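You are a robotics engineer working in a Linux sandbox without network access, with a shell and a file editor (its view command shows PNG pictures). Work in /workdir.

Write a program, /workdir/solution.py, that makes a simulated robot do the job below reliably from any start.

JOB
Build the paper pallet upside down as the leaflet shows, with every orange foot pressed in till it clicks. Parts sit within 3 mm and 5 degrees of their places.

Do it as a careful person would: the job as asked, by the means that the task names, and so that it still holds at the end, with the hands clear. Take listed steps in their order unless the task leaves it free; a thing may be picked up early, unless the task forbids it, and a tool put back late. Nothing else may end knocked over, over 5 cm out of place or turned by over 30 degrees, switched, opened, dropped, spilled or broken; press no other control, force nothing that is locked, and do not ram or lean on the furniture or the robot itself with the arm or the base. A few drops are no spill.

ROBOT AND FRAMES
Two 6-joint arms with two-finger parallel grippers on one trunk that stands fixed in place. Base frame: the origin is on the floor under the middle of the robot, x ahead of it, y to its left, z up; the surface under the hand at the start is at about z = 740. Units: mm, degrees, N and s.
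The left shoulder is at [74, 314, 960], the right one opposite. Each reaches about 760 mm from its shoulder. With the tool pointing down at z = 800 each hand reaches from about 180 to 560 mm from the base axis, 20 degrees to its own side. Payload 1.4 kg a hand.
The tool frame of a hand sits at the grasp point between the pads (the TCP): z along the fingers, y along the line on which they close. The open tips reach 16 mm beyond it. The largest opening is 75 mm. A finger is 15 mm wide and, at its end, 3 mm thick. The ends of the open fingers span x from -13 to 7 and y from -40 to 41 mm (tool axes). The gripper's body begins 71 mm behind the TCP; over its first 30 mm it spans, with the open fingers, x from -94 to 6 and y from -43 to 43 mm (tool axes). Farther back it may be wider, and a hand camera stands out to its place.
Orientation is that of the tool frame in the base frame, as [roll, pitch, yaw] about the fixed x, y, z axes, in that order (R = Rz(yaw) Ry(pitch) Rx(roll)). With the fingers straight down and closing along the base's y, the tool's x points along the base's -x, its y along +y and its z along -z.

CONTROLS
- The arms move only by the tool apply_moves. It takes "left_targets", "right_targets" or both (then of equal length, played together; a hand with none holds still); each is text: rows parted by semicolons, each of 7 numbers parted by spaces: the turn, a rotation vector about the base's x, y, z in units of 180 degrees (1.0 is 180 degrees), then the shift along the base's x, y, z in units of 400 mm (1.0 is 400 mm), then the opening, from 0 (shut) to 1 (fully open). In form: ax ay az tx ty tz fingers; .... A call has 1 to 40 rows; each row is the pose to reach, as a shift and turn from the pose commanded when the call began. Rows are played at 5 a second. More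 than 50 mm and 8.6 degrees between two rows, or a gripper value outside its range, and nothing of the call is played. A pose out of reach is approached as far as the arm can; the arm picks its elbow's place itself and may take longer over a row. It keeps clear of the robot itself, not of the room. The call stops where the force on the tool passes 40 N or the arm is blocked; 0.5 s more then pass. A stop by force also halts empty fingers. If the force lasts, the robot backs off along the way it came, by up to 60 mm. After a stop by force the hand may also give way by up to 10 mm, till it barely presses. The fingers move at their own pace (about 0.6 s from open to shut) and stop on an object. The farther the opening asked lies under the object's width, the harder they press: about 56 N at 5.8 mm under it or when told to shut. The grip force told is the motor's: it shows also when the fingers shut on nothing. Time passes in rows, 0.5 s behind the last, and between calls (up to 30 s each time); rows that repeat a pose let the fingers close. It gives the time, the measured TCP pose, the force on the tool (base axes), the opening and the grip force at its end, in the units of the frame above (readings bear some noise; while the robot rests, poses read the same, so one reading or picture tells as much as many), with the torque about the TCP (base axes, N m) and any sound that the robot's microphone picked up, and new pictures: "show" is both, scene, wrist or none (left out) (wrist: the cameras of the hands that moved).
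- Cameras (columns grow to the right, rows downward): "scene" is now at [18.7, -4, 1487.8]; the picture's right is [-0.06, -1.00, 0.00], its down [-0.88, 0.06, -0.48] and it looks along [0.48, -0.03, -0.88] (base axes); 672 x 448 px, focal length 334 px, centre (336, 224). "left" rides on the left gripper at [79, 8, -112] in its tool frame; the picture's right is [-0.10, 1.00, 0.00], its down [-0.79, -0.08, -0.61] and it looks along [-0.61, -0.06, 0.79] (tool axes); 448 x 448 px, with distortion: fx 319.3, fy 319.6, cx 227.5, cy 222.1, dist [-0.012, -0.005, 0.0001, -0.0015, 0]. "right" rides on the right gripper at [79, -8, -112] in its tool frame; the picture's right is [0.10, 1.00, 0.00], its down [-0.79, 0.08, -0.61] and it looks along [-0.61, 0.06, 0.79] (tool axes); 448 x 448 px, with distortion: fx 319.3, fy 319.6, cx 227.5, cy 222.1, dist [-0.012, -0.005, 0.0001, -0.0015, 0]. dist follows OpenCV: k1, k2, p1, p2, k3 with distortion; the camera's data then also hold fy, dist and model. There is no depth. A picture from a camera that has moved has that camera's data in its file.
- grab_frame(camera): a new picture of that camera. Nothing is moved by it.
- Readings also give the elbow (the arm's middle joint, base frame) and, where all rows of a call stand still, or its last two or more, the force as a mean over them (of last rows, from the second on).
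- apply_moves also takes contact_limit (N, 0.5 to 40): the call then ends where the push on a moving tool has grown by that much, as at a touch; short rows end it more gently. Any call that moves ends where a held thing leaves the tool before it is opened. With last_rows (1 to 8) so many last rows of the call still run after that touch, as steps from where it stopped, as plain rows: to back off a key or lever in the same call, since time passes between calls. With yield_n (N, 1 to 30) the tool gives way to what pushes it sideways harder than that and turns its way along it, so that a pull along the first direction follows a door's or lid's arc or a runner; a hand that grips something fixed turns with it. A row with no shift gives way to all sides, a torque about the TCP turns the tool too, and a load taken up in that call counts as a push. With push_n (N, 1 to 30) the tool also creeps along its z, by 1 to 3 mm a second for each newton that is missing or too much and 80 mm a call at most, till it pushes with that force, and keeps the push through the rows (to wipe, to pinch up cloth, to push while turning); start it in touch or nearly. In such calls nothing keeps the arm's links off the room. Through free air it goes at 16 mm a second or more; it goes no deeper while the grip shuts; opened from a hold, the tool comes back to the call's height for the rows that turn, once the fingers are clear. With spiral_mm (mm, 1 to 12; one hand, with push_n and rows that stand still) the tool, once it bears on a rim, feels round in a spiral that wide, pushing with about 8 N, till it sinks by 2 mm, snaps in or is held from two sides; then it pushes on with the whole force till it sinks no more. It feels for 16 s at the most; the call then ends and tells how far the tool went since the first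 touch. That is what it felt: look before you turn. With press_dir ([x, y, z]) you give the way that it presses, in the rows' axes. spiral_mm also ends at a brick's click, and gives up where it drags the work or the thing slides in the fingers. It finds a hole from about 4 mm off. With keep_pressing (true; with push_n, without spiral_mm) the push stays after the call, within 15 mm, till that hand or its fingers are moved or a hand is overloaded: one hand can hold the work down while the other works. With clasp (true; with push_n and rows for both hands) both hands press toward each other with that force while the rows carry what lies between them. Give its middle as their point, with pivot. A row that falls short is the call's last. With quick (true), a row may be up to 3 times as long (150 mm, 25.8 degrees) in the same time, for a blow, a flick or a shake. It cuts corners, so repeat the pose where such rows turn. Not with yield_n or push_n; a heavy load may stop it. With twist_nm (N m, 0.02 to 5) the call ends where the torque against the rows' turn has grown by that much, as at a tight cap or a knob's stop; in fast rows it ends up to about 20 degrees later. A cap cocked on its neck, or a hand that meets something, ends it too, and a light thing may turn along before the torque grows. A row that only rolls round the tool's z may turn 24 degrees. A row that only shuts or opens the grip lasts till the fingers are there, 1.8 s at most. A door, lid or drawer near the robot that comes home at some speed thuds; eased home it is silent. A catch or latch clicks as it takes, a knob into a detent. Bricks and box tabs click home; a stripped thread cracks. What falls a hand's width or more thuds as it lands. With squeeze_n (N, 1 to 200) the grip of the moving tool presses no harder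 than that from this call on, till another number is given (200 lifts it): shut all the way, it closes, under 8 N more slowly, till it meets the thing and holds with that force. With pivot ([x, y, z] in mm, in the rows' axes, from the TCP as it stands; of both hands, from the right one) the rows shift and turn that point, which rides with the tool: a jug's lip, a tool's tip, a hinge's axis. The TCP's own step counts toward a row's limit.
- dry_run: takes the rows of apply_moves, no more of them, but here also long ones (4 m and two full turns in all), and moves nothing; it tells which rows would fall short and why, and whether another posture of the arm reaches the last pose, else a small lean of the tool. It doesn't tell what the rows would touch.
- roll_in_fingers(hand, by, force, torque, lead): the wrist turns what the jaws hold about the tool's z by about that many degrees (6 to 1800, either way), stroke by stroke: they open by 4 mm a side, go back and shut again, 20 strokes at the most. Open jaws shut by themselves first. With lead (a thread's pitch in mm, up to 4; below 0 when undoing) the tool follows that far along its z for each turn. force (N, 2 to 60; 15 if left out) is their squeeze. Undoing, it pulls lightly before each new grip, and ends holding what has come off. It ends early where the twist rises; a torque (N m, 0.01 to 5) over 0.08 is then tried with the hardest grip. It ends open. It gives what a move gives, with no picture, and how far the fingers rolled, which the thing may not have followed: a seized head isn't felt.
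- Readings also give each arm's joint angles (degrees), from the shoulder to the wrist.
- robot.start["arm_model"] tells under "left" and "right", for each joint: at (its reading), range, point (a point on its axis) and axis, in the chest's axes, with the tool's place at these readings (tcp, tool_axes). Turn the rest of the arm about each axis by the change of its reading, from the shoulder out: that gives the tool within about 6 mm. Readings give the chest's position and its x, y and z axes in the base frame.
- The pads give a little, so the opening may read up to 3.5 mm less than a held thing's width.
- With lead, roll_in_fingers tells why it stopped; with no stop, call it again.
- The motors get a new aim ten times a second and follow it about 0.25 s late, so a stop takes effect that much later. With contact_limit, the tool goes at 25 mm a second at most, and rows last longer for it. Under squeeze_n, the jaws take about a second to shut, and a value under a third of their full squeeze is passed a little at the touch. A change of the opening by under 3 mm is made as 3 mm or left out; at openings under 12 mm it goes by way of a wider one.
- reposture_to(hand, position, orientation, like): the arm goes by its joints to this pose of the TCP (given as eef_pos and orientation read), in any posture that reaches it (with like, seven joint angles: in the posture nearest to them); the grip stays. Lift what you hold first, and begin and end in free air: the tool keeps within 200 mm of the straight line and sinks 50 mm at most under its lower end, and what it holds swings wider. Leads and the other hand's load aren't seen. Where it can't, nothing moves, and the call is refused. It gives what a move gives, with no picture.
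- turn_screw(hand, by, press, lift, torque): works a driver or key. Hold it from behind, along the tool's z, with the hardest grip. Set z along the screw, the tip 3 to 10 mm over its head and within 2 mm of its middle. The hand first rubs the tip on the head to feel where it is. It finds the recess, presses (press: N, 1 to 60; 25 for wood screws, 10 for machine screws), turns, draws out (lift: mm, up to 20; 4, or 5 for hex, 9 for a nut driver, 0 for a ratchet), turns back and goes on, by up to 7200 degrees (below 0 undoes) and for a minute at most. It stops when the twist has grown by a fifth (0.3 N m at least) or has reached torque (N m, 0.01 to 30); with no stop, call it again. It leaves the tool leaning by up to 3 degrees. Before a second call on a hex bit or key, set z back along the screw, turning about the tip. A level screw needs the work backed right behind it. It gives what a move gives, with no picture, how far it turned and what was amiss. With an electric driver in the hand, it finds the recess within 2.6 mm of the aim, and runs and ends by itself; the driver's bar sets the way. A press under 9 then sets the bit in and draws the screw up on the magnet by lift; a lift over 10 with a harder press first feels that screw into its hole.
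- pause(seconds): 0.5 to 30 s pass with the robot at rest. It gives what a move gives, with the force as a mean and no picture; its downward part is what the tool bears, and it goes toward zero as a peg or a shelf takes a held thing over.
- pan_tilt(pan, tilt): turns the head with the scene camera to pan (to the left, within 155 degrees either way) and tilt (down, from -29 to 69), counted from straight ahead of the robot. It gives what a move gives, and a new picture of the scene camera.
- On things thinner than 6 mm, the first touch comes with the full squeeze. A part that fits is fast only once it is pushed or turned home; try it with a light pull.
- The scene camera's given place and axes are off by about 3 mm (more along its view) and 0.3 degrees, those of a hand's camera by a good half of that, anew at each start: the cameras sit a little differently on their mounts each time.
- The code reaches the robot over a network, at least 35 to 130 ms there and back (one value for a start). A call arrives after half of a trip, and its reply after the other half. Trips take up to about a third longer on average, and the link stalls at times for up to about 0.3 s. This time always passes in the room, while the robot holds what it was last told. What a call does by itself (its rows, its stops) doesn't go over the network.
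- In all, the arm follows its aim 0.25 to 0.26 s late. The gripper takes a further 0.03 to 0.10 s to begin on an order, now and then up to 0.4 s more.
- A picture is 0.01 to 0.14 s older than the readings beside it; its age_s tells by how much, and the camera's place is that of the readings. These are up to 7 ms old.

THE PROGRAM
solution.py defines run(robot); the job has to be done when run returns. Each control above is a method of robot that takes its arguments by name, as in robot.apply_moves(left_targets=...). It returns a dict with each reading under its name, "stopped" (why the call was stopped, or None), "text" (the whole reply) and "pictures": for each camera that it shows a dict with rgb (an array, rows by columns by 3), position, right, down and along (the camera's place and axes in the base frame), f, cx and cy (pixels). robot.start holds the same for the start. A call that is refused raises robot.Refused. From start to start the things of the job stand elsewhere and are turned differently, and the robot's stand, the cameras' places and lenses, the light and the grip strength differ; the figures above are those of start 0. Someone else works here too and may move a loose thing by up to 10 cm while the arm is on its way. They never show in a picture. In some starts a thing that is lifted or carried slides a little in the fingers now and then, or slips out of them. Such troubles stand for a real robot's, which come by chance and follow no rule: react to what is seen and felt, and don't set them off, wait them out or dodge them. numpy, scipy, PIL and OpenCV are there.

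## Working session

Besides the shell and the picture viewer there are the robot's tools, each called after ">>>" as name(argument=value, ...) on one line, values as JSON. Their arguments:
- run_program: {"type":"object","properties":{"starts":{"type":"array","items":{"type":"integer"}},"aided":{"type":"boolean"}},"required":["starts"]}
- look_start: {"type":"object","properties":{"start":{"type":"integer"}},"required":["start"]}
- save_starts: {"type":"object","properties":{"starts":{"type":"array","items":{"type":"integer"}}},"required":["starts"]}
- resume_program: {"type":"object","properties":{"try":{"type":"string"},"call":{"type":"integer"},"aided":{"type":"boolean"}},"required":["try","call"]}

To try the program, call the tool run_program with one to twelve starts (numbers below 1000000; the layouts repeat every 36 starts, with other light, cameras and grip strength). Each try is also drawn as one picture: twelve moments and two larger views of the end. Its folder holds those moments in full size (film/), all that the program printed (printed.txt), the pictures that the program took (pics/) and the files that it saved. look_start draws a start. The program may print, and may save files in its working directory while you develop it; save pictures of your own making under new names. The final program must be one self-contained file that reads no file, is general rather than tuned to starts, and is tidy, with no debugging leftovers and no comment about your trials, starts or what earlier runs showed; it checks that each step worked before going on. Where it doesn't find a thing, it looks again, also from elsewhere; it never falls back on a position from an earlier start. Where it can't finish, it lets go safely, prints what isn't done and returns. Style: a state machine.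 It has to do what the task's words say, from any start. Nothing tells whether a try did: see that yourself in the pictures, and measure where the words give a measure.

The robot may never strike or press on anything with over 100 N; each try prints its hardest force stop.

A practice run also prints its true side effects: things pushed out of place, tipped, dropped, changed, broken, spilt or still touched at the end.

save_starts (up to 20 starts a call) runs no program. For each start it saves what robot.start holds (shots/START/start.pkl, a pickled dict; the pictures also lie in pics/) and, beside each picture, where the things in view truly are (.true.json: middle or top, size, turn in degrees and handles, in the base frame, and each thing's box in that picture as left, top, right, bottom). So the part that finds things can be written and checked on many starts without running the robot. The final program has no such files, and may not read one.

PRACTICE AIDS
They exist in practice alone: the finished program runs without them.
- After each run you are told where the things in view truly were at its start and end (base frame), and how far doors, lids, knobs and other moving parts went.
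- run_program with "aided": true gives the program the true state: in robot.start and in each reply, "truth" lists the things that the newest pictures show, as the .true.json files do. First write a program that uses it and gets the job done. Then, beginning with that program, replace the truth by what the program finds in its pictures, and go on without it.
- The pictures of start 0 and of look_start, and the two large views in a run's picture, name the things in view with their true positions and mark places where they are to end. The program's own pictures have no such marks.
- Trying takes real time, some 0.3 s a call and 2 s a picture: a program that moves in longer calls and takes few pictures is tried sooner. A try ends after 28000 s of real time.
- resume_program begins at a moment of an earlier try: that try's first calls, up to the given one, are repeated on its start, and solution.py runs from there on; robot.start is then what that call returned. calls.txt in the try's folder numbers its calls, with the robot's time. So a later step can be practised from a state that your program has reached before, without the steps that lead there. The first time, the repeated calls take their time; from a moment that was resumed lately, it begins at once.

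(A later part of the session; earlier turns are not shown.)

>>> run_program(starts=[420,421,422,423,424,425,426,427,428,429,430,431])

```text
start 420: the program ran to its end; ended at 1120 s after 567 calls; force stops 0; side effects: none; picture: runs/075_start420/film.png
truly, at the start (base frame, mm): pallet deck middle [442.0, -54.0, 750.0], turned -176.0 degrees; pallet core middle [416.0, 270.0, 770.0], turned -127.0 degrees; pallet core middle [290.0, 366.0, 770.0], turned 45.0 degrees; pallet core middle [348.0, 450.0, 770.0], turned -66.0 degrees; pallet core middle [326.0, 255.0, 770.0], turned -17.0 degrees; pallet core middle [483.0, 179.0, 770.0], turned -23.0 degrees; pallet core middle [321.0, 155.0, 770.0], turned -166.0 degrees; pallet runner middle [462.0, -294.0, 748.0], turned 87.0 degrees; pallet runner middle [395.0, -384.0, 748.0], turned -90.0 degrees; pallet foot middle [277.0, 255.0, 761.0], turned 18.0 degrees; pallet foot middle [533.0, 346.0, 761.0], turned -81.0 degrees; pallet foot middle [546.0, 499.0, 761.0], turned 141.0 degrees; pallet foot middle [572.0, 243.0, 761.0], turned 146.0 degrees; pallet foot middle [684.0, 362.0, 761.0], turned -13.0 degrees; pallet foot middle [436.0, 506.0, 761.0], turned 174.0 degrees
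truly, at the end (base frame, mm): pallet deck middle [411.0, -31.0, 750.0], turned -177.0 degrees; pallet core middle [405.0, 79.0, 780.0], turned 56.0 degrees; pallet core middle [575.0, -133.0, 780.0], turned -50.0 degrees; pallet core middle [565.0, 87.0, 780.0], turned -9.0 degrees; pallet core middle [415.0, -141.0, 780.0], turned 146.0 degrees; pallet runner middle [410.0, -31.0, 812.0], turned -177.0 degrees; pallet runner middle [251.0, -40.0, 812.0], turned 3.0 degrees; pallet runner middle [570.0, -24.0, 812.0], turned 3.0 degrees; pallet foot middle [256.0, -149.0, 791.0], turned -130.0 degrees; pallet foot middle [246.0, 71.0, 791.0], turned 9.0 degrees; pallet foot middle [416.0, -141.0, 791.0], turned 85.0 degrees; pallet foot middle [565.0, 86.0, 791.0], turned 147.0 degrees; pallet foot middle [576.0, -134.0, 791.0], turned 37.0 degrees; pallet foot middle [406.0, 79.0, 791.0], turned 87.0 degrees
Trouble: a foot is gone from before the fingers
The pallet is built, and all six feet clicked.

start 421: the program ran to its end; ended at 1011 s after 531 calls; force stops 0; side effects: none; picture: runs/075_start421/film.png
truly, at the start (base frame, mm): pallet deck middle [375.0, 20.0, 750.0], turned -90.0 degrees; pallet core middle [220.0, 494.0, 770.0], turned -67.0 degrees; pallet core middle [219.0, 360.0, 770.0], turned 176.0 degrees; pallet core middle [300.0, 562.0, 770.0], turned -89.0 degrees; pallet core middle [348.0, 281.0, 770.0], turned 29.0 degrees; pallet core middle [452.0, 296.0, 770.0], turned -8.0 degrees; pallet core middle [246.0, 277.0, 770.0], turned -85.0 degrees; pallet runner middle [354.0, -230.0, 748.0], turned -88.0 degrees; pallet runner middle [428.0, -317.0, 748.0], turned -87.0 degrees; pallet runner middle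 [392.0, -437.0, 748.0], turned -84.0 degrees; pallet foot middle [426.0, 579.0, 761.0], turned -173.0 degrees; pallet foot middle [329.0, 384.0, 761.0], turned 161.0 degrees; pallet foot middle [340.0, 455.0, 761.0], turned -55.0 degrees; pallet foot middle [606.0, 386.0, 761.0], turned 92.0 degrees; pallet foot middle [480.0, 382.0, 761.0], turned -108.0 degrees; pallet foot middle [539.0, 275.0, 761.0], turned 177.0 degrees
truly, at the end (base frame, mm): pallet deck middle [375.0, 20.0, 750.0], turned -90.0 degrees; pallet core middle [485.0, -140.0, 780.0], turned -25.0 degrees; pallet core middle [485.0, 21.0, 780.0], turned -40.0 degrees; pallet runner middle [375.0, -140.0, 812.0], turned -90.0 degrees; pallet runner middle [375.0, 20.0, 812.0], turned -90.0 degrees; pallet runner middle [375.0, 180.0, 812.0], turned -90.0 degrees; pallet foot middle [485.0, 180.0, 791.0], turned 85.0 degrees; pallet foot middle [485.0, 20.0, 791.0], turned 177.0 degrees; pallet foot middle [265.0, -140.0, 791.0], turned 4.0 degrees; pallet foot middle [265.0, 180.0, 791.0], turned 128.0 degrees; pallet foot middle [265.0, 20.0, 791.0], turned 55.0 degrees; pallet foot middle [485.0, -140.0, 791.0], turned 123.0 degrees
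The pallet is built, and all six feet clicked.

start 422: the program ran to its end; ended at 955 s after 496 calls; force stops 0; side effects: none; picture: runs/075_start422/film.png
truly, at the start (base frame, mm): pallet deck middle [435.0, -126.0, 750.0], turned -90.0 degrees; pallet core middle [240.0, 251.0, 770.0], turned 170.0 degrees; pallet core middle [353.0, 235.0, 770.0], turned -66.0 degrees; pallet core middle [604.0, 287.0, 770.0], turned 160.0 degrees; pallet core middle [236.0, 8.0, 770.0], turned 49.0 degrees; pallet core middle [449.0, 422.0, 770.0], turned 7.0 degrees; pallet core middle [555.0, 121.0, 770.0], turned -156.0 degrees; pallet runner middle [396.0, -387.0, 748.0], turned -89.0 degrees; pallet runner middle [477.0, -515.0, 748.0], turned -108.0 degrees; pallet foot middle [413.0, 136.0, 761.0], turned 82.0 degrees; pallet foot middle [314.0, 125.0, 761.0], turned -172.0 degrees; pallet foot middle [440.0, 269.0, 761.0], turned -136.0 degrees; pallet foot middle [342.0, 349.0, 761.0], turned 14.0 degrees; pallet foot middle [629.0, 195.0, 761.0], turned -142.0 degrees; pallet foot middle [682.0, 395.0, 761.0], turned 68.0 degrees
truly, at the end (base frame, mm): pallet deck middle [435.0, -126.0, 750.0], turned -90.0 degrees; pallet core middle [544.0, -285.0, 780.0], turned 27.0 degrees; pallet core middle [544.0, -126.0, 780.0], turned 146.0 degrees; pallet core middle [324.0, -286.0, 780.0], turned 136.0 degrees; pallet core middle [546.0, 34.0, 780.0], turned -140.0 degrees; pallet runner middle [434.0, -126.0, 812.0], turned -90.0 degrees; pallet runner middle [434.0, -286.0, 812.0], turned -90.0 degrees; pallet runner middle [436.0, 34.0, 812.0], turned -90.0 degrees; pallet foot middle [325.0, -285.0, 791.0], turned -8.0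 degrees; pallet foot middle [545.0, -126.0, 791.0], turned 142.0 degrees; pallet foot middle [325.0, 35.0, 791.0], turned 71.0 degrees; pallet foot middle [545.0, 34.0, 791.0], turned -166.0 degrees; pallet foot middle [545.0, -286.0, 791.0], turned 29.0 degrees; pallet foot middle [325.0, -125.0, 791.0], turned 77.0 degrees
Trouble: the right arm stopped: out of reach
The pallet is built, and all six feet clicked.

start 423: the program ran to its end; ended at 958 s after 492 calls; force stops 0; side effects: none; picture: runs/075_start423/film.png
truly, at the start (base frame, mm): pallet deck middle [375.0, -87.0, 750.0], turned 176.0 degrees; pallet core middle [224.0, 390.0, 770.0], turned 15.0 degrees; pallet core middle [348.0, 200.0, 770.0], turned -179.0 degrees; pallet core middle [259.0, 167.0, 770.0], turned -16.0 degrees; pallet core middle [309.0, 457.0, 770.0], turned -76.0 degrees; pallet core middle [237.0, 315.0, 770.0], turned -150.0 degrees; pallet core middle [401.0, 127.0, 770.0], turned 35.0 degrees; pallet runner middle [523.0, -309.0, 748.0], turned -96.0 degrees; pallet runner middle [349.0, -413.0, 748.0], turned 86.0 degrees; pallet runner middle [366.0, -553.0, 748.0], turned -73.0 degrees; pallet foot middle [577.0, 315.0, 761.0], turned -144.0 degrees; pallet foot middle [421.0, 369.0, 761.0], turned 158.0 degrees; pallet foot middle [541.0, 457.0, 761.0], turned -10.0 degrees; pallet foot middle [365.0, 513.0, 761.0], turned 172.0 degrees; pallet foot middle [570.0, 139.0, 761.0], turned -10.0 degrees; pallet foot middle [336.0, 306.0, 761.0], turned 55.0 degrees
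truly, at the end (base frame, mm): pallet deck middle [394.0, -100.0, 750.0], turned 176.0 degrees; pallet core middle [227.0, -198.0, 780.0], turned -1.0 degrees; pallet core middle [402.0, 11.0, 780.0], turned 173.0 degrees; pallet core middle [243.0, 22.0, 780.0], turned -1.0 degrees; pallet core middle [563.0, -2.0, 780.0], turned -91.0 degrees; pallet core middle [545.0, -222.0, 780.0], turned 158.0 degrees; pallet core middle [386.0, -208.0, 780.0], turned -49.0 degrees; pallet runner middle [235.0, -87.0, 812.0], turned -4.0 degrees; pallet runner middle [394.0, -98.0, 812.0], turned 176.0 degrees; pallet runner middle [553.0, -112.0, 812.0], turned -5.0 degrees; pallet foot middle [386.0, -209.0, 791.0], turned 97.0 degrees; pallet foot middle [403.0, 10.0, 791.0], turned 128.0 degrees; pallet foot middle [226.0, -197.0, 791.0], turned 58.0 degrees; pallet foot middle [243.0, 22.0, 791.0], turned -16.0 degrees; pallet foot middle [562.0, -2.0, 791.0], turned -170.0 degrees; pallet foot middle [545.0, -221.0, 791.0], turned 54.0 degrees
Trouble: the left arm stopped: out of reach
The pallet is built, and all six feet clicked.

start 424: the program ran to its end; ended at 1073 s after 557 calls; force stops 0; side effects: none; picture: runs/075_start424/film.png
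truly, at the start (base frame, mm): pallet deck middle [475.0, 20.0, 750.0], turned -90.0 degrees; pallet core middle [317.0, 267.0, 770.0], turned -82.0 degrees; pallet core middle [660.0, 369.0, 770.0], turned 130.0 degrees; pallet core middle [433.0, 530.0, 770.0], turned 72.0 degrees; pallet core middle [463.0, 273.0, 770.0], turned -49.0 degrees; pallet core middle [513.0, 563.0, 770.0], turned -66.0 degrees; pallet core middle [388.0, 316.0, 770.0], turned 106.0 degrees; pallet runner middle [459.0, -248.0, 748.0], turned -90.0 degrees; pallet runner middle [569.0, -342.0, 748.0], turned -84.0 degrees; pallet runner middle [520.0, -509.0, 748.0], turned -65.0 degrees; pallet foot middle [684.0, 204.0, 761.0], turned -105.0 degrees; pallet foot middle [454.0, 420.0, 761.0], turned 100.0 degrees; pallet foot middle [311.0, 456.0, 761.0], turned -146.0 degrees; pallet foot middle [555.0, 291.0, 761.0], turned 92.0 degrees; pallet foot middle [604.0, 572.0, 761.0], turned 160.0 degrees; pallet foot middle [568.0, 422.0, 761.0], turned -27.0 degrees
truly, at the end (base frame, mm): pallet deck middle [475.0, 20.0, 750.0], turned -90.0 degrees; pallet core middle [585.0, -141.0, 780.0], turned 85.0 degrees; pallet core middle [586.0, 19.0, 780.0], turned -124.0 degrees; pallet runner middle [476.0, 19.0, 812.0], turned -90.0 degrees; pallet runner middle [477.0, 180.0, 812.0], turned -90.0 degrees; pallet runner middle [475.0, -141.0, 812.0], turned -90.0 degrees; pallet foot middle [365.0, 180.0, 791.0], turned 156.0 degrees; pallet foot middle [585.0, 20.0, 791.0], turned 101.0 degrees; pallet foot middle [366.0, -140.0, 791.0], turned 86.0 degrees; pallet foot middle [586.0, -140.0, 791.0], turned 30.0 degrees; pallet foot middle [585.0, 180.0, 791.0], turned 171.0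 degrees; pallet foot middle [365.0, 20.0, 791.0], turned 111.0 degrees
The pallet is built, and all six feet clicked.

start 425: the program ran to its end; ended at 1087 s after 572 calls; force stops 0; side effects: none; picture: runs/075_start425/film.png
truly, at the start (base frame, mm): pallet deck middle [411.0, -79.0, 750.0], turned -95.0 degrees; pallet core middle [419.0, 336.0, 770.0], turned 81.0 degrees; pallet core middle [340.0, 367.0, 770.0], turned 91.0 degrees; pallet core middle [304.0, 471.0, 770.0], turned -168.0 degrees; pallet core middle [275.0, 205.0, 770.0], turned -33.0 degrees; pallet core middle [270.0, 312.0, 770.0], turned -4.0 degrees; pallet core middle [337.0, 298.0, 770.0], turned -161.0 degrees; pallet runner middle [498.0, -356.0, 748.0], turned -90.0 degrees; pallet runner middle [425.0, -431.0, 748.0], turned -90.0 degrees; pallet runner middle [472.0, -549.0, 748.0], turned -100.0 degrees; pallet foot middle [601.0, 220.0, 761.0], turned 89.0 degrees; pallet foot middle [420.0, 466.0, 761.0], turned 124.0 degrees; pallet foot middle [363.0, 204.0, 761.0], turned -107.0 degrees; pallet foot middle [735.0, 272.0, 761.0], turned -1.0 degrees; pallet foot middle [473.0, 258.0, 761.0], turned -168.0 degrees; pallet foot middle [509.0, 379.0, 761.0], turned 167.0 degrees
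truly, at the end (base frame, mm): pallet deck middle [412.0, -79.0, 750.0], turned -95.0 degrees; pallet core middle [522.0, -88.0, 780.0], turned 21.0 degrees; pallet runner middle [425.0, 82.0, 812.0], turned -95.0 degrees; pallet runner middle [413.0, -78.0, 812.0], turned -95.0 degrees; pallet runner middle [400.0, -238.0, 812.0], turned -94.0 degrees; pallet foot middle [522.0, -87.0, 791.0], turned 108.0 degrees; pallet foot middle [302.0, -70.0, 791.0], turned 34.0 degrees; pallet foot middle [315.0, 90.0, 791.0], turned 79.0 degrees; pallet foot middle [509.0, -247.0, 791.0], turned 143.0 degrees; pallet foot middle [534.0, 72.0, 791.0], turned 88.0 degrees; pallet foot middle [289.0, -229.0, 791.0], turned -12.0 degrees
Trouble: a runner does not go in
Trouble: a foot is gone from before the fingers
The pallet is built, and all six feet clicked.

start 426: the program ran to its end; ended at 971 s after 515 calls; force stops 0; side effects: none; picture: runs/075_start426/film.png
truly, at the start (base frame, mm): pallet deck middle [425.0, -30.0, 750.0], turned -90.0 degrees; pallet core middle [393.0, 247.0, 770.0], turned 124.0 degrees; pallet core middle [307.0, 284.0, 770.0], turned -163.0 degrees; pallet core middle [282.0, 215.0, 770.0], turned 170.0 degrees; pallet core middle [463.0, 482.0, 770.0], turned 56.0 degrees; pallet core middle [355.0, 467.0, 770.0], turned 54.0 degrees; pallet core middle [754.0, 343.0, 770.0], turned -9.0 degrees; pallet runner middle [547.0, -287.0, 748.0], turned 87.0 degrees; pallet runner middle [441.0, -399.0, 748.0], turned -84.0 degrees; pallet runner middle [539.0, -536.0, 748.0], turned -91.0 degrees; pallet foot middle [496.0, 223.0, 761.0], turned -79.0 degrees; pallet foot middle [622.0, 302.0, 761.0],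 turned 139.0 degrees; pallet foot middle [464.0, 380.0, 761.0], turned -83.0 degrees; pallet foot middle [625.0, 149.0, 761.0], turned -160.0 degrees; pallet foot middle [461.0, 322.0, 761.0], turned -3.0 degrees; pallet foot middle [554.0, 423.0, 761.0], turned -73.0 degrees
truly, at the end (base frame, mm): pallet deck middle [425.0, -30.0, 750.0], turned -90.0 degrees; pallet core middle [535.0, -31.0, 780.0], turned 156.0 degrees; pallet runner middle [426.0, 131.0, 812.0], turned 90.0 degrees; pallet runner middle [425.0, -30.0, 812.0], turned -90.0 degrees; pallet runner middle [424.0, -190.0, 812.0], turned -90.0 degrees; pallet foot middle [315.0, 130.0, 791.0], turned 128.0 degrees; pallet foot middle [535.0, -30.0, 791.0], turned 134.0 degrees; pallet foot middle [315.0, -30.0, 791.0], turned 46.0 degrees; pallet foot middle [315.0, -190.0, 791.0], turned 23.0 degrees; pallet foot middle [535.0, -190.0, 791.0], turned 43.0 degrees; pallet foot middle [535.0, 130.0, 791.0], turned 151.0 degrees
The pallet is built, and all six feet clicked.

start 427: the program ran to its end; ended at 897 s after 461 calls; force stops 0; side effects: none; picture: runs/075_start427/film.png
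truly, at the start (base frame, mm): pallet deck middle [425.0, -30.0, 750.0], turned -90.0 degrees; pallet core middle [720.0, 266.0, 770.0], turned -139.0 degrees; pallet core middle [260.0, 219.0, 770.0], turned 147.0 degrees; pallet core middle [264.0, 381.0, 770.0], turned 75.0 degrees; pallet core middle [529.0, 503.0, 770.0], turned -121.0 degrees; pallet core middle [249.0, 295.0, 770.0], turned 27.0 degrees; pallet core middle [424.0, 465.0, 770.0], turned 176.0 degrees; pallet runner middle [408.0, -281.0, 748.0], turned -88.0 degrees; pallet runner middle [415.0, -369.0, 748.0], turned -94.0 degrees; pallet foot middle [502.0, 222.0, 761.0], turned -128.0 degrees; pallet foot middle [486.0, 335.0, 781.0], turned -90.0 degrees; pallet foot middle [616.0, 203.0, 761.0], turned -161.0 degrees; pallet foot middle [382.0, 245.0, 761.0], turned -130.0 degrees; pallet foot middle [661.0, 394.0, 761.0], turned 76.0 degrees; pallet foot middle [352.0, 357.0, 761.0], turned -166.0 degrees
truly, at the end (base frame, mm): pallet deck middle [425.0, -30.0, 750.0], turned -90.0 degrees; pallet core middle [536.0, -29.0, 780.0], turned 65.0 degrees; pallet runner middle [425.0, -190.0, 812.0], turned -90.0 degrees; pallet runner middle [426.0, -29.0, 812.0], turned -90.0 degrees; pallet runner middle [425.0, 129.0, 812.0], turned -90.0 degrees; pallet foot middle [315.0, -190.0, 791.0], turned 15.0 degrees; pallet foot middle [315.0, 130.0, 791.0], turned -128.0 degrees; pallet foot middle [535.0, 131.0, 791.0], turned 86.0 degrees; pallet foot middle [535.0, -189.0, 791.0], turned 57.0 degrees; pallet foot middle [315.0, -30.0, 791.0], turned 106.0 degrees; pallet foot middle [535.0, -29.0, 791.0], turned 158.0 degrees
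The pallet is built, and all six feet clicked.

start 428: the program ran to its end; ended at 1048 s after 521 calls; force stops 0; side effects: none; picture: runs/075_start428/film.png
truly, at the start (base frame, mm): pallet deck middle [475.0, -30.0, 750.0], turned -90.0 degrees; pallet core middle [391.0, 225.0, 770.0], turned -132.0 degrees; pallet core middle [287.0, 126.0, 770.0], turned 178.0 degrees; pallet core middle [395.0, 472.0, 770.0], turned 50.0 degrees; pallet core middle [580.0, 354.0, 770.0], turned -2.0 degrees; pallet core middle [493.0, 500.0, 770.0], turned -158.0 degrees; pallet core middle [670.0, 342.0, 770.0], turned 165.0 degrees; pallet runner middle [513.0, -292.0, 748.0], turned -89.0 degrees; pallet runner middle [508.0, -417.0, 748.0], turned -87.0 degrees; pallet runner middle [576.0, -566.0, 748.0], turned -103.0 degrees; pallet foot middle [406.0, 362.0, 761.0], turned -164.0 degrees; pallet foot middle [658.0, 260.0, 761.0], turned 170.0 degrees; pallet foot middle [327.0, 323.0, 761.0], turned -141.0 degrees; pallet foot middle [686.0, 0.0, 761.0], turned 4.0 degrees; pallet foot middle [506.0, 233.0, 761.0], turned 9.0 degrees; pallet foot middle [601.0, 433.0, 761.0], turned -105.0 degrees
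truly, at the end (base frame, mm): pallet deck middle [475.0, -30.0, 750.0], turned -90.0 degrees; pallet core middle [586.0, -29.0, 780.0], turned -39.0 degrees; pallet runner middle [475.0, 131.0, 812.0], turned -90.0 degrees; pallet runner middle [475.0, -190.0, 812.0], turned -90.0 degrees; pallet runner middle [476.0, -30.0, 812.0], turned -90.0 degrees; pallet foot middle [365.0, -30.0, 791.0], turned 63.0 degrees; pallet foot middle [585.0, -30.0, 791.0], turned 158.0 degrees; pallet foot middle [585.0, 130.0, 791.0], turned 163.0 degrees; pallet foot middle [365.0, -190.0, 791.0], turned -110.0 degrees; pallet foot middle [585.0, -190.0, 791.0], turned 11.0 degrees; pallet foot middle [365.0, 130.0, 791.0], turned 78.0 degrees
Trouble: the right arm stopped: stopped in row 7 (right hand): the held thing left the tool; the commanded pose is now the measured one
The pallet is built, and all six feet clicked.

start 429: the program ran to its end; ended at 1234 s after 638 calls; force stops 0; side effects: none; picture: runs/075_start429/film.png
truly, at the start (base frame, mm): pallet deck middle [448.0, 34.0, 750.0], turned -90.0 degrees; pallet core middle [314.0, 524.0, 770.0], turned 144.0 degrees; pallet core middle [639.0, 542.0, 770.0], turned 69.0 degrees; pallet core middle [393.0, 539.0, 770.0], turned -72.0 degrees; pallet core middle [395.0, 295.0, 770.0], turned -58.0 degrees; pallet core middle [320.0, 311.0, 770.0], turned 92.0 degrees; pallet core middle [478.0, 348.0, 770.0], turned -74.0 degrees; pallet runner middle [498.0, -230.0, 748.0], turned -84.0 degrees; pallet runner middle [478.0, -334.0, 748.0], turned -95.0 degrees; pallet foot middle [679.0, 219.0, 761.0], turned 40.0 degrees; pallet foot middle [583.0, 334.0, 761.0], turned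 -154.0 degrees; pallet foot middle [519.0, 468.0, 761.0], turned -96.0 degrees; pallet foot middle [695.0, 432.0, 761.0], turned 91.0 degrees; pallet foot middle [693.0, 340.0, 761.0], turned -26.0 degrees; pallet foot middle [348.0, 409.0, 761.0], turned 159.0 degrees
truly, at the end (base frame, mm): pallet deck middle [448.0, 34.0, 750.0], turned -90.0 degrees; pallet core middle [557.0, -127.0, 780.0], turned 31.0 degrees; pallet core middle [558.0, 34.0, 780.0], turned -109.0 degrees; pallet runner middle [448.0, -126.0, 812.0], turned -90.0 degrees; pallet runner middle [448.0, 34.0, 812.0], turned -90.0 degrees; pallet runner middle [448.0, 194.0, 812.0], turned -90.0 degrees; pallet foot middle [632.0, 226.0, 760.0], turned 159.0 degrees; pallet foot middle [558.0, 34.0, 791.0], turned 164.0 degrees; pallet foot middle [338.0, 194.0, 791.0], turned 80.0 degrees; pallet foot middle [338.0, 34.0, 791.0], turned 133.0 degrees; pallet foot middle [337.0, -126.0, 791.0], turned 56.0 degrees; pallet foot middle [558.0, 194.0, 791.0], turned 133.0 degrees
Not done: 1 of the foot parts not in place

start 430: the program ran to its end; ended at 1040 s after 540 calls; force stops 0; side effects: none; picture: runs/075_start430/film.png
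truly, at the start (base frame, mm): pallet deck middle [406.0, 16.0, 750.0], turned -90.0 degrees; pallet core middle [619.0, 458.0, 770.0], turned -172.0 degrees; pallet core middle [250.0, 379.0, 770.0], turned 95.0 degrees; pallet core middle [434.0, 552.0, 770.0], turned 16.0 degrees; pallet core middle [393.0, 300.0, 770.0], turned -71.0 degrees; pallet core middle [289.0, 534.0, 770.0], turned -175.0 degrees; pallet core middle [487.0, 265.0, 770.0], turned -48.0 degrees; pallet runner middle [419.0, -244.0, 748.0], turned -94.0 degrees; pallet runner middle [447.0, -332.0, 748.0], turned -90.0 degrees; pallet runner middle [491.0, -447.0, 748.0], turned -91.0 degrees; pallet foot middle [622.0, 27.0, 761.0], turned -131.0 degrees; pallet foot middle [351.0, 428.0, 761.0], turned 86.0 degrees; pallet foot middle [455.0, 451.0, 781.0], turned -100.0 degrees; pallet foot middle [618.0, 250.0, 761.0], turned 179.0 degrees; pallet foot middle [736.0, 411.0, 761.0], turned -175.0 degrees; pallet foot middle [562.0, 343.0, 761.0], turned -75.0 degrees
truly, at the end (base frame, mm): pallet deck middle [406.0, 16.0, 750.0], turned -91.0 degrees; pallet core middle [515.0, -144.0, 780.0], turned 143.0 degrees; pallet core middle [516.0, 16.0, 780.0], turned -40.0 degrees; pallet runner middle [405.0, -144.0, 812.0], turned -91.0 degrees; pallet runner middle [406.0, 17.0, 812.0], turned -91.0 degrees; pallet runner middle [409.0, 177.0, 812.0], turned -91.0 degrees; pallet foot middle [515.0, -145.0, 791.0], turned 137.0 degrees; pallet foot middle [295.0, -142.0, 791.0], turned 38.0 degrees; pallet foot middle [298.0, 178.0, 791.0], turned -148.0 degrees; pallet foot middle [518.0, 175.0, 791.0], turned 156.0 degrees; pallet foot middle [516.0, 15.0, 791.0], turned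 92.0 degrees; pallet foot middle [296.0, 18.0, 791.0], turned 75.0 degrees
Trouble: a core is not where it was
The pallet is built, and all six feet clicked.

start 431: the program ran to its end; ended at 1119 s after 574 calls; force stops 0; side effects: none; picture: runs/075_start431/film.png
truly, at the start (base frame, mm): pallet deck middle [475.0, 120.0, 750.0], turned -90.0 degrees; pallet core middle [331.0, 668.0, 770.0], turned -114.0 degrees; pallet core middle [313.0, 444.0, 770.0], turned -66.0 degrees; pallet core middle [334.0, 594.0, 770.0], turned 173.0 degrees; pallet core middle [577.0, 505.0, 770.0], turned 146.0 degrees; pallet core middle [290.0, 371.0, 770.0], turned -172.0 degrees; pallet core middle [388.0, 521.0, 770.0], turned -89.0 degrees; pallet runner middle [475.0, -142.0, 748.0], turned -90.0 degrees; pallet runner middle [498.0, -246.0, 748.0], turned 93.0 degrees; pallet runner middle [587.0, -405.0, 748.0], turned -93.0 degrees; pallet foot middle [633.0, 399.0, 761.0], turned -38.0 degrees; pallet foot middle [505.0, 428.0, 761.0], turned -88.0 degrees; pallet foot middle [682.0, 303.0, 761.0], turned -60.0 degrees; pallet foot middle [448.0, 385.0, 761.0], turned -9.0 degrees; pallet foot middle [442.0, 690.0, 761.0], turned 100.0 degrees; pallet foot middle [569.0, 647.0, 761.0], turned -142.0 degrees
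truly, at the end (base frame, mm): pallet deck middle [475.0, 120.0, 750.0], turned -90.0 degrees; pallet core middle [366.0, 280.0, 780.0], turned -98.0 degrees; pallet core middle [585.0, 281.0, 780.0], turned 89.0 degrees; pallet core middle [586.0, -40.0, 780.0], turned 102.0 degrees; pallet runner middle [476.0, 280.0, 812.0], turned -90.0 degrees; pallet runner middle [476.0, -40.0, 812.0], turned 90.0 degrees; pallet runner middle [476.0, 119.0, 812.0], turned -90.0 degrees; pallet foot middle [365.0, -40.0, 791.0], turned 98.0 degrees; pallet foot middle [585.0, 120.0, 791.0], turned 174.0 degrees; pallet foot middle [365.0, 280.0, 791.0], turned 143.0 degrees; pallet foot middle [585.0, 280.0, 791.0], turned -170.0 degrees; pallet foot middle [365.0, 120.0, 791.0], turned -15.0 degrees; pallet foot middle [585.0, -40.0, 791.0], turned 81.0 degrees
The pallet is built, and all six feet clicked.
```

View /workdir/runs/075_start429/film.png

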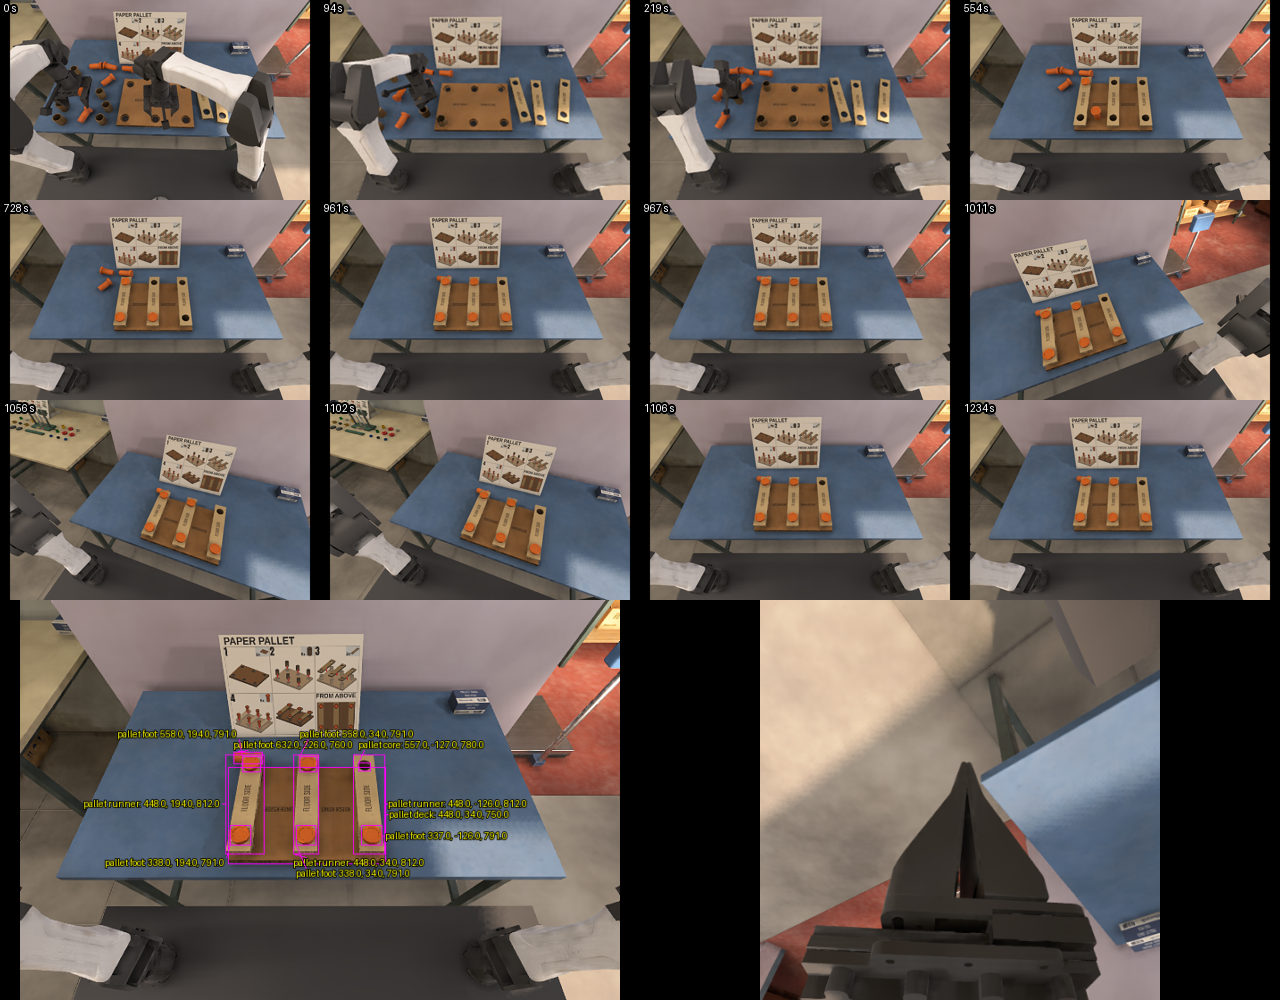

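```bash
cd /workdir; cat dev/pm.py; cat dev/pf.py; cat dev/sh.py; cat dev/cr.py; ls runs/075_start429/pics | grep scene | grep png | tr '\n' ' '; tail -n 60 runs/075_start429/calls.txt | cut -c1-110
```

```text
# maps picture numbers to call numbers
import sys,glob
d=sys.argv[1]; calls=[l.split() for l in open(d+'/calls.txt')]
files=sorted([f for f in glob.glob(d+'/pics/*.png') if '/000_' not in f],key=lambda f:int(f.split('/')[-1].split('_')[0]))
F=dict(zip([int(c[0]) for c in calls if c[3] in('grab_frame','pan_tilt')],files))
for c in calls[int(sys.argv[2])-1:int(sys.argv[3])]: print(c[0],c[1],c[3][:5],F.get(int(c[0]),'').split('/')[-1],end=' | ')
print()
exec(open('/workdir/dev/rp.py').read())
import json,time
def pic(f):
    p=json.load(open(f[:-3]+'json')); p['rgb']=cv2.imread(f)[:,:,::-1]; return p
def setup(run,n,cal='071_start414'):
    job=load('runs/'+cal,11); w=job.world; w.__init__(); d='runs/%s/pics/'%run
    v=View(pic(d+'%03d_scene.png'%n)); w.discover(v)
    for slot in w.slots[:9]: w.parts.append(Part(slot.kind,slot.at)); slot.fill(w.parts[-1])
    w.update(v,[]); return job
def show(t): return t and '%s %s %s -> %s a%d l%d s%d k%d cost %.1f'%(t.part.kind,t.arm.side,t.part.place.round(),t.goal[:3,3].round(),t.grasp.along,t.grasp.lean,t.grasp.short,t.grasp.skew,t.cost)
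if __name__=='__main__':
  for run,n,cal in (('068_start416',488,'071_start414'),('068_start414',510,'071_start414'),('068_start414',523,'071_start414'),('068_start415',476,'071_start415'),('068_start415',486,'071_start415'),('068_start415',497,'071_start415')):
    job=setup(run,n,cal); w=job.world; t0=time.time()
    t=job.planner.next_transfer([s for s in w.slots if s.part is None])
    print(run,n,[(p.place.round(),round(heading(p.axis))) for p in w.loose()],show(t),round(time.time()-t0,1),'s')
# contact sheet of recorded pictures: sh.py RUN cols size n n n ...
import sys,glob,cv2,numpy as np
run,cols,size=sys.argv[1],int(sys.argv[2]),int(sys.argv[3]); ims=[]
for n in sys.argv[4:]:
    f=glob.glob('%s/pics/%03d_*.png'%(run,int(n)))[0]; im=cv2.imread(f)
    if im.shape[1]>448: im=im[0:400,100:500]
    im=cv2.resize(im,(size,size),interpolation=cv2.INTER_AREA); cv2.putText(im,n,(4,18),0,.6,(0,255,255),2); ims.append(im)
ims+=[ims[0]*0]*(-len(ims)%cols)
cv2.imwrite('dev/a.png',np.vstack([np.hstack(ims[i:i+cols]) for i in range(0,len(ims),cols)]))
# crops of scene pictures: cr.py RUN x0 x1 y0 y1 scale nums...
import sys,glob,cv2,numpy as np
run=sys.argv[1]; x0,x1,y0,y1=map(int,sys.argv[2:6]); s=float(sys.argv[6]); ims=[]
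for n in sys.argv[7:]:
    im=cv2.imread(glob.glob('%s/pics/%03d_*.png'%(run,int(n)))[0])[y0:y1,x0:x1]
    im=cv2.resize(im,None,fx=s,fy=s,interpolation=cv2.INTER_CUBIC); cv2.putText(im,n,(4,18),0,.6,(0,255,255),2); ims.append(im)
cols=min(len(ims),1800//ims[0].shape[1]); ims+=[ims[0]*0]*(-len(ims)%cols)
cv2.imwrite('dev/a.png',np.vstack([np.hstack(ims[i:i+cols]) for i in range(0,len(ims),cols)]))
000_scene.png 004_scene.png 005_scene.png 051_scene.png 078_scene.png 103_scene.png 127_scene.png 151_scene.png 176_scene.png 232_scene.png 256_scene.png 278_scene.png 306_scene.png 323_scene.png 347_scene.png 356_scene.png 375_scene.png 391_scene.png 417_scene.png 436_scene.png 459_scene.png 468_scene.png 484_scene.png 502_scene.png 525_scene.png 534_scene.png 535_scene.png 536_scene.png 537_scene.png 538_scene.png 539_scene.png 540_scene.png 559_scene.png 560_scene.png 561_scene.png 562_scene.png 563_scene.png 564_scene.png 583_scene.png 584_scene.png 585_scene.png 586_scene.png 587_scene.png 588_scene.png 607_scene.png 608_scene.png 609_scene.png 610_scene.png 611_scene.png 612_scene.png 683_scene.png 579 1126.3 s grab_frame
580 1130.4 s apply_moves
581 1136.2 s apply_moves
582 1136.2 s grab_frame
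583 1139.8 s apply_moves
584 1139.8 s grab_frame
585 1142.8 s apply_moves
586 1142.9 s grab_frame
587 1146.9 s apply_moves
588 1151.2 s apply_moves
589 1151.2 s grab_frame
590 1152.8 s apply_moves
591 1154.1 s apply_moves
592 1155.7 s apply_moves
593 1156.8 s apply_moves
594 1157.8 s apply_moves
595 1159.6 s apply_moves
596 1160.9 s apply_moves
597 1165.1 s apply_moves
598 1169.7 s apply_moves
599 1169.8 s grab_frame
600 1171.3 s apply_moves
601 1172.6 s apply_moves
602 1174.2 s apply_moves
603 1175.2 s apply_moves
604 1176.9 s apply_moves
605 1178.3 s apply_moves
606 1182.9 s apply_moves
607 1188.3 s apply_moves
608 1188.3 s grab_frame
609 1189.8 s apply_moves
610 1191.2 s apply_moves
611 1192.8 s apply_moves
612 1193.8 s apply_moves
613 1194.7 s apply_moves
614 1196.5 s apply_moves
615 1197.8 s apply_moves
616 1201.1 s apply_moves
617 1201.1 s grab_frame
618 1202.6 s apply_moves
619 1204.0 s apply_moves
620 1205.0 s apply_moves
621 1206.3 s apply_moves
622 1207.9 s apply_moves
623 1209.0 s apply_moves
624 1210.0 s apply_moves
625 1212.0 s apply_moves
626 1213.5 s apply_moves
627 1216.3 s apply_moves
628 1216.4 s grab_frame
629 1217.9 s apply_moves
630 1219.5 s apply_moves
631 1220.4 s apply_moves
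632 1221.6 s apply_moves
633 1223.2 s apply_moves
634 1224.3 s apply_moves
635 1226.3 s apply_moves
636 1227.8 s apply_moves
637 1234.2 s apply_moves
638 1234.3 s grab_frame
```

```bash
cd /workdir && python dev/cr.py runs/075_start429 160 340 110 240 2.5 5 51 78 103 127 151 176 232 256 278 306 323 347 356 391 436 459 484 502 525
```

```text
(no output)
```

View /workdir/dev/a.png

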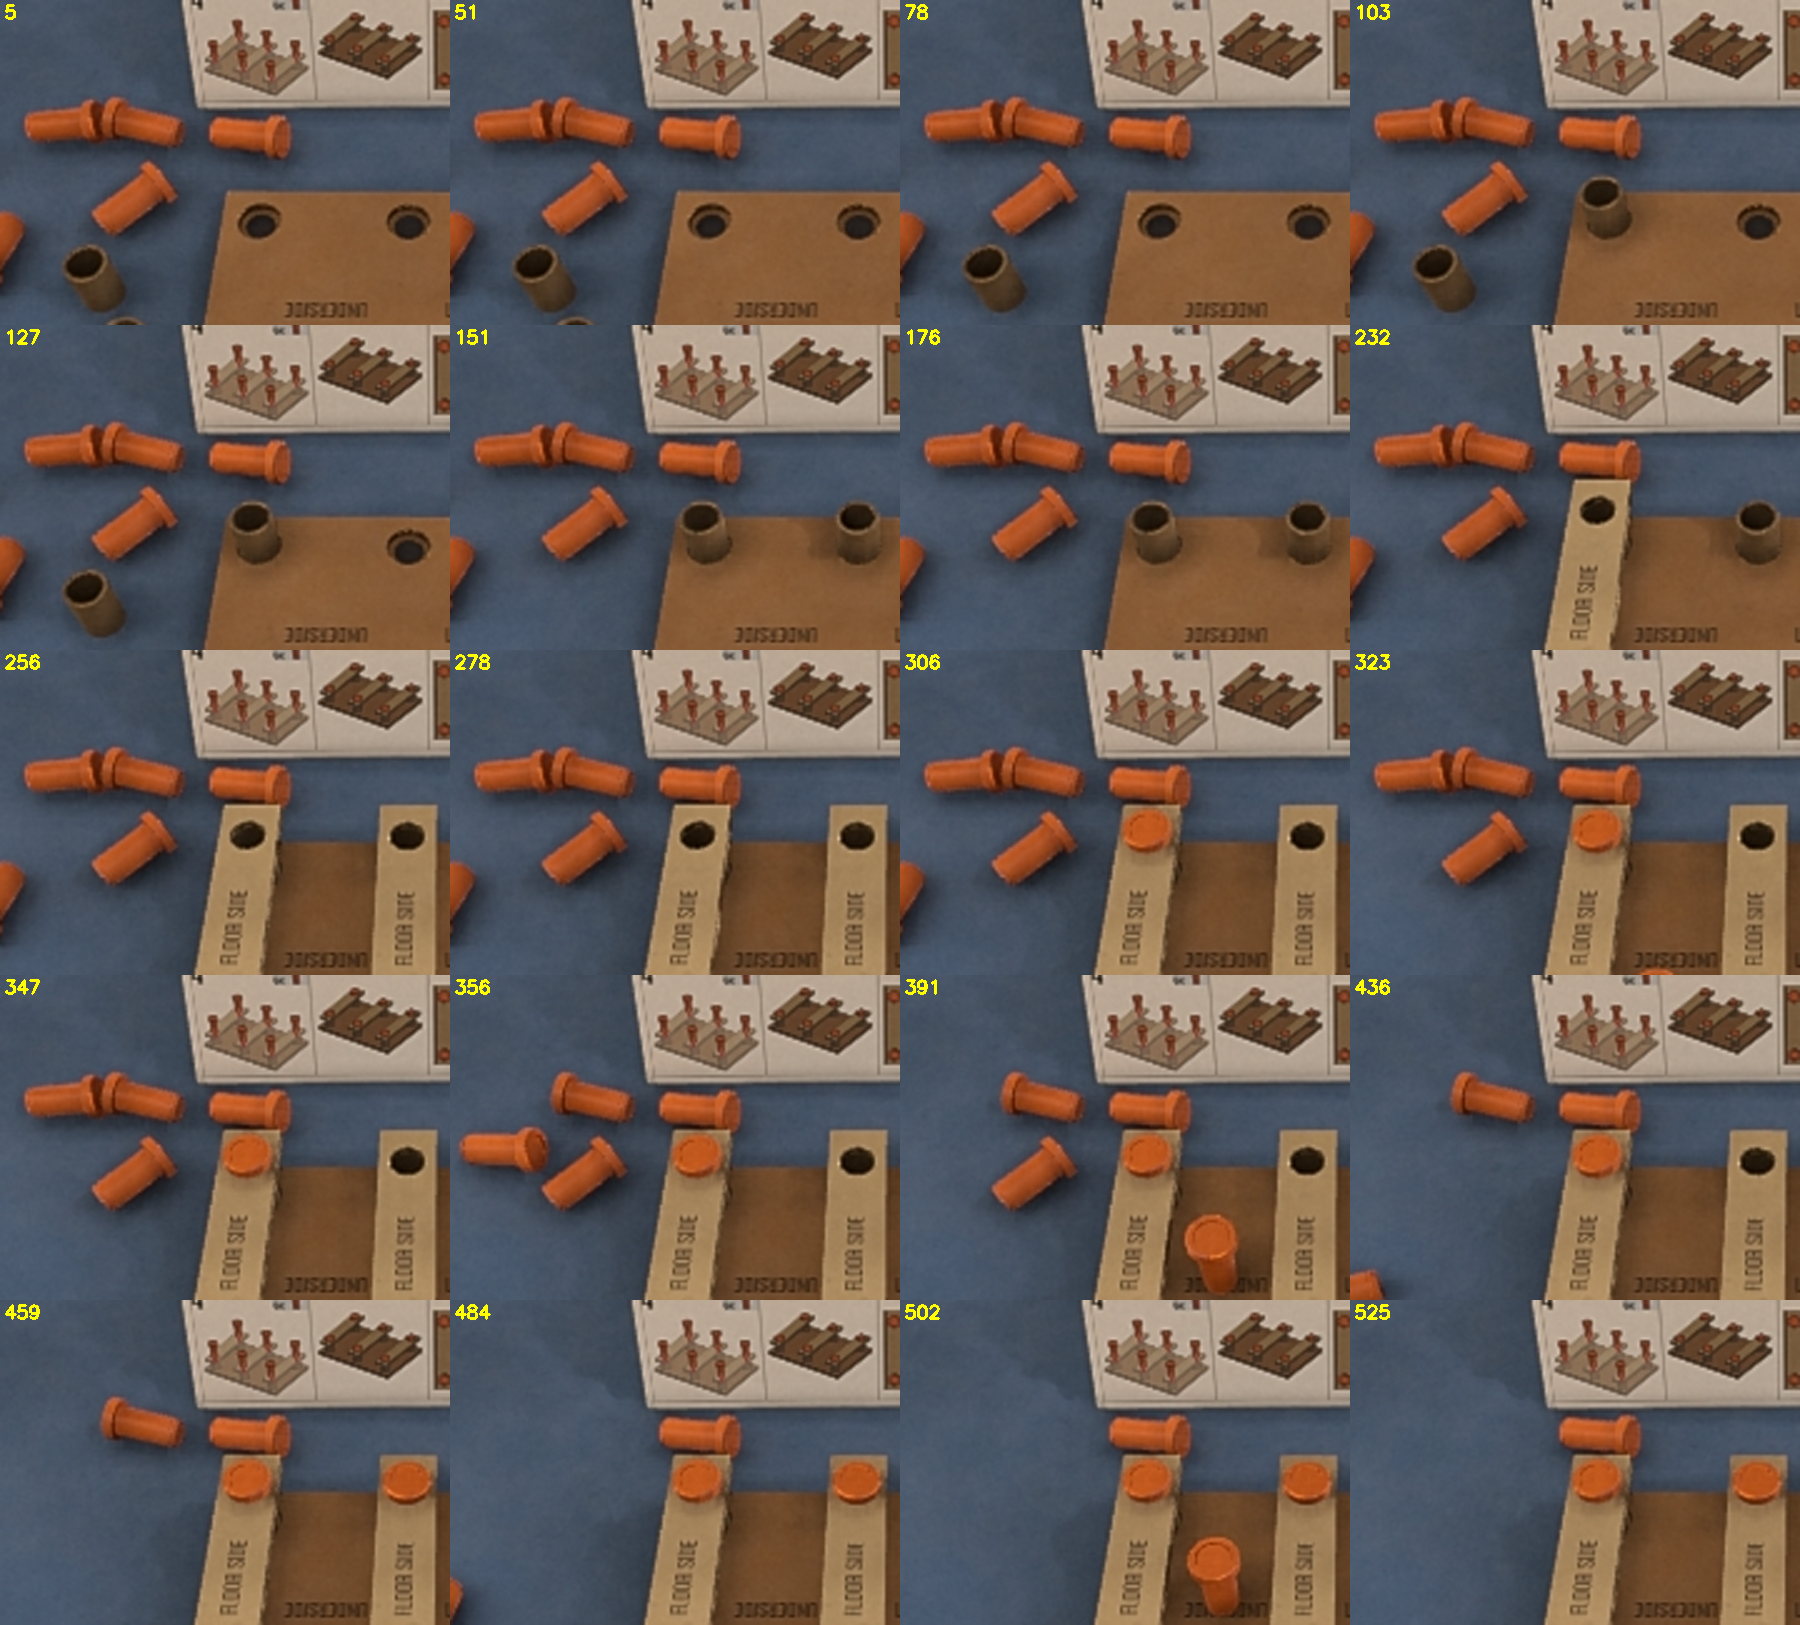

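```bash
cd /workdir && python dev/pm.py runs/075_start429 490 572; ls runs/075_start429/pics | grep png | awk -F_ '$1>=525 && $1<=560' | tr '\n' ' '
```

```text
490 961.2 apply  | 491 961.4 grab_ 534_scene.png | 492 963.0 pan_t 535_scene.png | 493 963.1 grab_ 536_scene.png | 494 964.9 pan_t 537_scene.png | 495 965.0 grab_ 538_scene.png | 496 966.6 pan_t 539_scene.png | 497 966.6 grab_ 540_scene.png | 498 972.9 apply  | 499 973.0 grab_ 542_left.png | 500 976.2 apply  | 501 976.3 grab_ 544_left.png | 502 980.1 apply  | 503 980.1 grab_ 546_left.png | 504 983.8 apply  | 505 983.9 grab_ 548_left.png | 506 987.3 apply  | 507 987.3 grab_ 550_left.png | 508 991.5 apply  | 509 997.2 apply  | 510 997.3 grab_ 553_right.png | 511 1000.7 apply  | 512 1000.8 grab_ 555_right.png | 513 1003.8 apply  | 514 1003.9 grab_ 557_right.png | 515 1007.9 apply  | 516 1009.2 pan_t 559_scene.png | 517 1009.3 grab_ 560_scene.png | 518 1011.1 pan_t 561_scene.png | 519 1011.2 grab_ 562_scene.png | 520 1012.8 pan_t 563_scene.png | 521 1012.8 grab_ 564_scene.png | 522 1019.1 apply  | 523 1019.1 grab_ 566_left.png | 524 1022.4 apply  | 525 1022.5 grab_ 568_left.png | 526 1026.3 apply  | 527 1026.3 grab_ 570_left.png | 528 1030.0 apply  | 529 1030.0 grab_ 572_left.png | 530 1033.4 apply  | 531 1033.5 grab_ 574_left.png | 532 1037.8 apply  | 533 1043.5 apply  | 534 1043.6 grab_ 577_right.png | 535 1047.1 apply  | 536 1047.2 grab_ 579_right.png | 537 1050.2 apply  | 538 1050.2 grab_ 581_right.png | 539 1054.3 apply  | 540 1055.6 pan_t 583_scene.png | 541 1055.7 grab_ 584_scene.png | 542 1057.5 pan_t 585_scene.png | 543 1057.6 grab_ 586_scene.png | 544 1059.2 pan_t 587_scene.png | 545 1059.3 grab_ 588_scene.png | 546 1065.5 apply  | 547 1065.6 grab_ 590_left.png | 548 1068.9 apply  | 549 1069.0 grab_ 592_left.png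 | 550 1072.8 apply  | 551 1072.8 grab_ 594_left.png | 552 1076.4 apply  | 553 1076.5 grab_ 596_left.png | 554 1079.9 apply  | 555 1080.0 grab_ 598_left.png | 556 1084.0 apply  | 557 1089.8 apply  | 558 1089.9 grab_ 601_right.png | 559 1093.4 apply  | 560 1093.4 grab_ 603_right.png | 561 1096.5 apply  | 562 1096.5 grab_ 605_right.png | 563 1100.5 apply  | 564 1101.9 pan_t 607_scene.png | 565 1102.0 grab_ 608_scene.png | 566 1103.8 pan_t 609_scene.png | 567 1103.9 grab_ 610_scene.png | 568 1105.5 pan_t 611_scene.png | 569 1105.6 grab_ 612_scene.png | 570 1111.8 apply  | 571 1111.9 grab_ 614_left.png | 572 1115.2 apply  | 
525_scene.png 527_left.png 529_left.png 534_scene.png 535_scene.png 536_scene.png 537_scene.png 538_scene.png 539_scene.png 540_scene.png 542_left.png 544_left.png 546_left.png 548_left.png 550_left.png 553_right.png 555_right.png 557_right.png 559_scene.png 560_scene.png 
```

```bash
cd /workdir && cat dev/rp.py; ls runs | grep -i "start\(33\|69\|105\|141\|177\|213\|249\|285\|321\|429\)$"
```

```text
# replay from a checkpoint with recorded replies:  job=load(run,n); play(job,until)
exec(open('/workdir/dev/rv.py').read())
import types; _m=sys.modules['sol']=types.ModuleType('sol'); vars(_m).update({k:v for k,v in globals().items() if isinstance(v,type)})
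import traceback as _tb
def logcall(*a): pass
def checkpoint(*a): pass
def compare(*a): pass
def compare_world(*a): pass
class Done(BaseException): pass
class Robot:
    class Refused(Exception): pass
    def __init__(s,r,n):
        s.r,s.n,s.until=r,n,n
        s.start=[c[2] for c in r.C[:n] if 'left_eef_pos' in c[2]][-1]
    def __getattr__(s,name):
        def call(**a):
            if s.n>=s.until: s.asked=(name,a); raise Done()
            c=s.r.C[s.n]; s.n+=1
            assert c[0]==name,(s.n,c[0],name)
            x=dict(c[2]); x.setdefault('stopped',None)
            if name=='grab_frame': x['pictures']={a['camera']:s.r.pic(s.n)}
            return x
        return call
def _patch(old,new):
    for k,v in vars(new).items(): vars(old).setdefault(k,v)
def load(run,n=None):
    r=Run(run); ST=pickle.load(open(run+'/states.pkl','rb')); n=max(k for k in ST if n is None or k<=n)
    name,job=pickle.loads(ST[n]); robot=Robot(r,n); fresh=Job(robot)
    job.link.robot,job.link.reply,job.troubles,job.first=robot,robot.start,fresh.troubles,name
    for o,f in [(job,fresh),(job.world,fresh.world),(job.planner,fresh.planner)]+list(zip(job.hands,fresh.hands))+list(zip(job.world.slots,pallet_slots(job.world.deck)))+[(p,Part(p.kind,p.at)) for p in job.world.things if p.kind in SOLIDS]: _patch(o,f)
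    return job
def play(job,until):
    job.link.robot.until=until; job.prepare=lambda: getattr(job,job.first)
    try: job.run()
    except Done: pass
011_start69
029_start69
038_start141
049_start213
075_start429
```

```bash
cd /workdir && python dev/sh.py runs/075_start429 4 400 527 529 534 536 542 544 546 548 550 553 555 557
```

```text
(no output)
```

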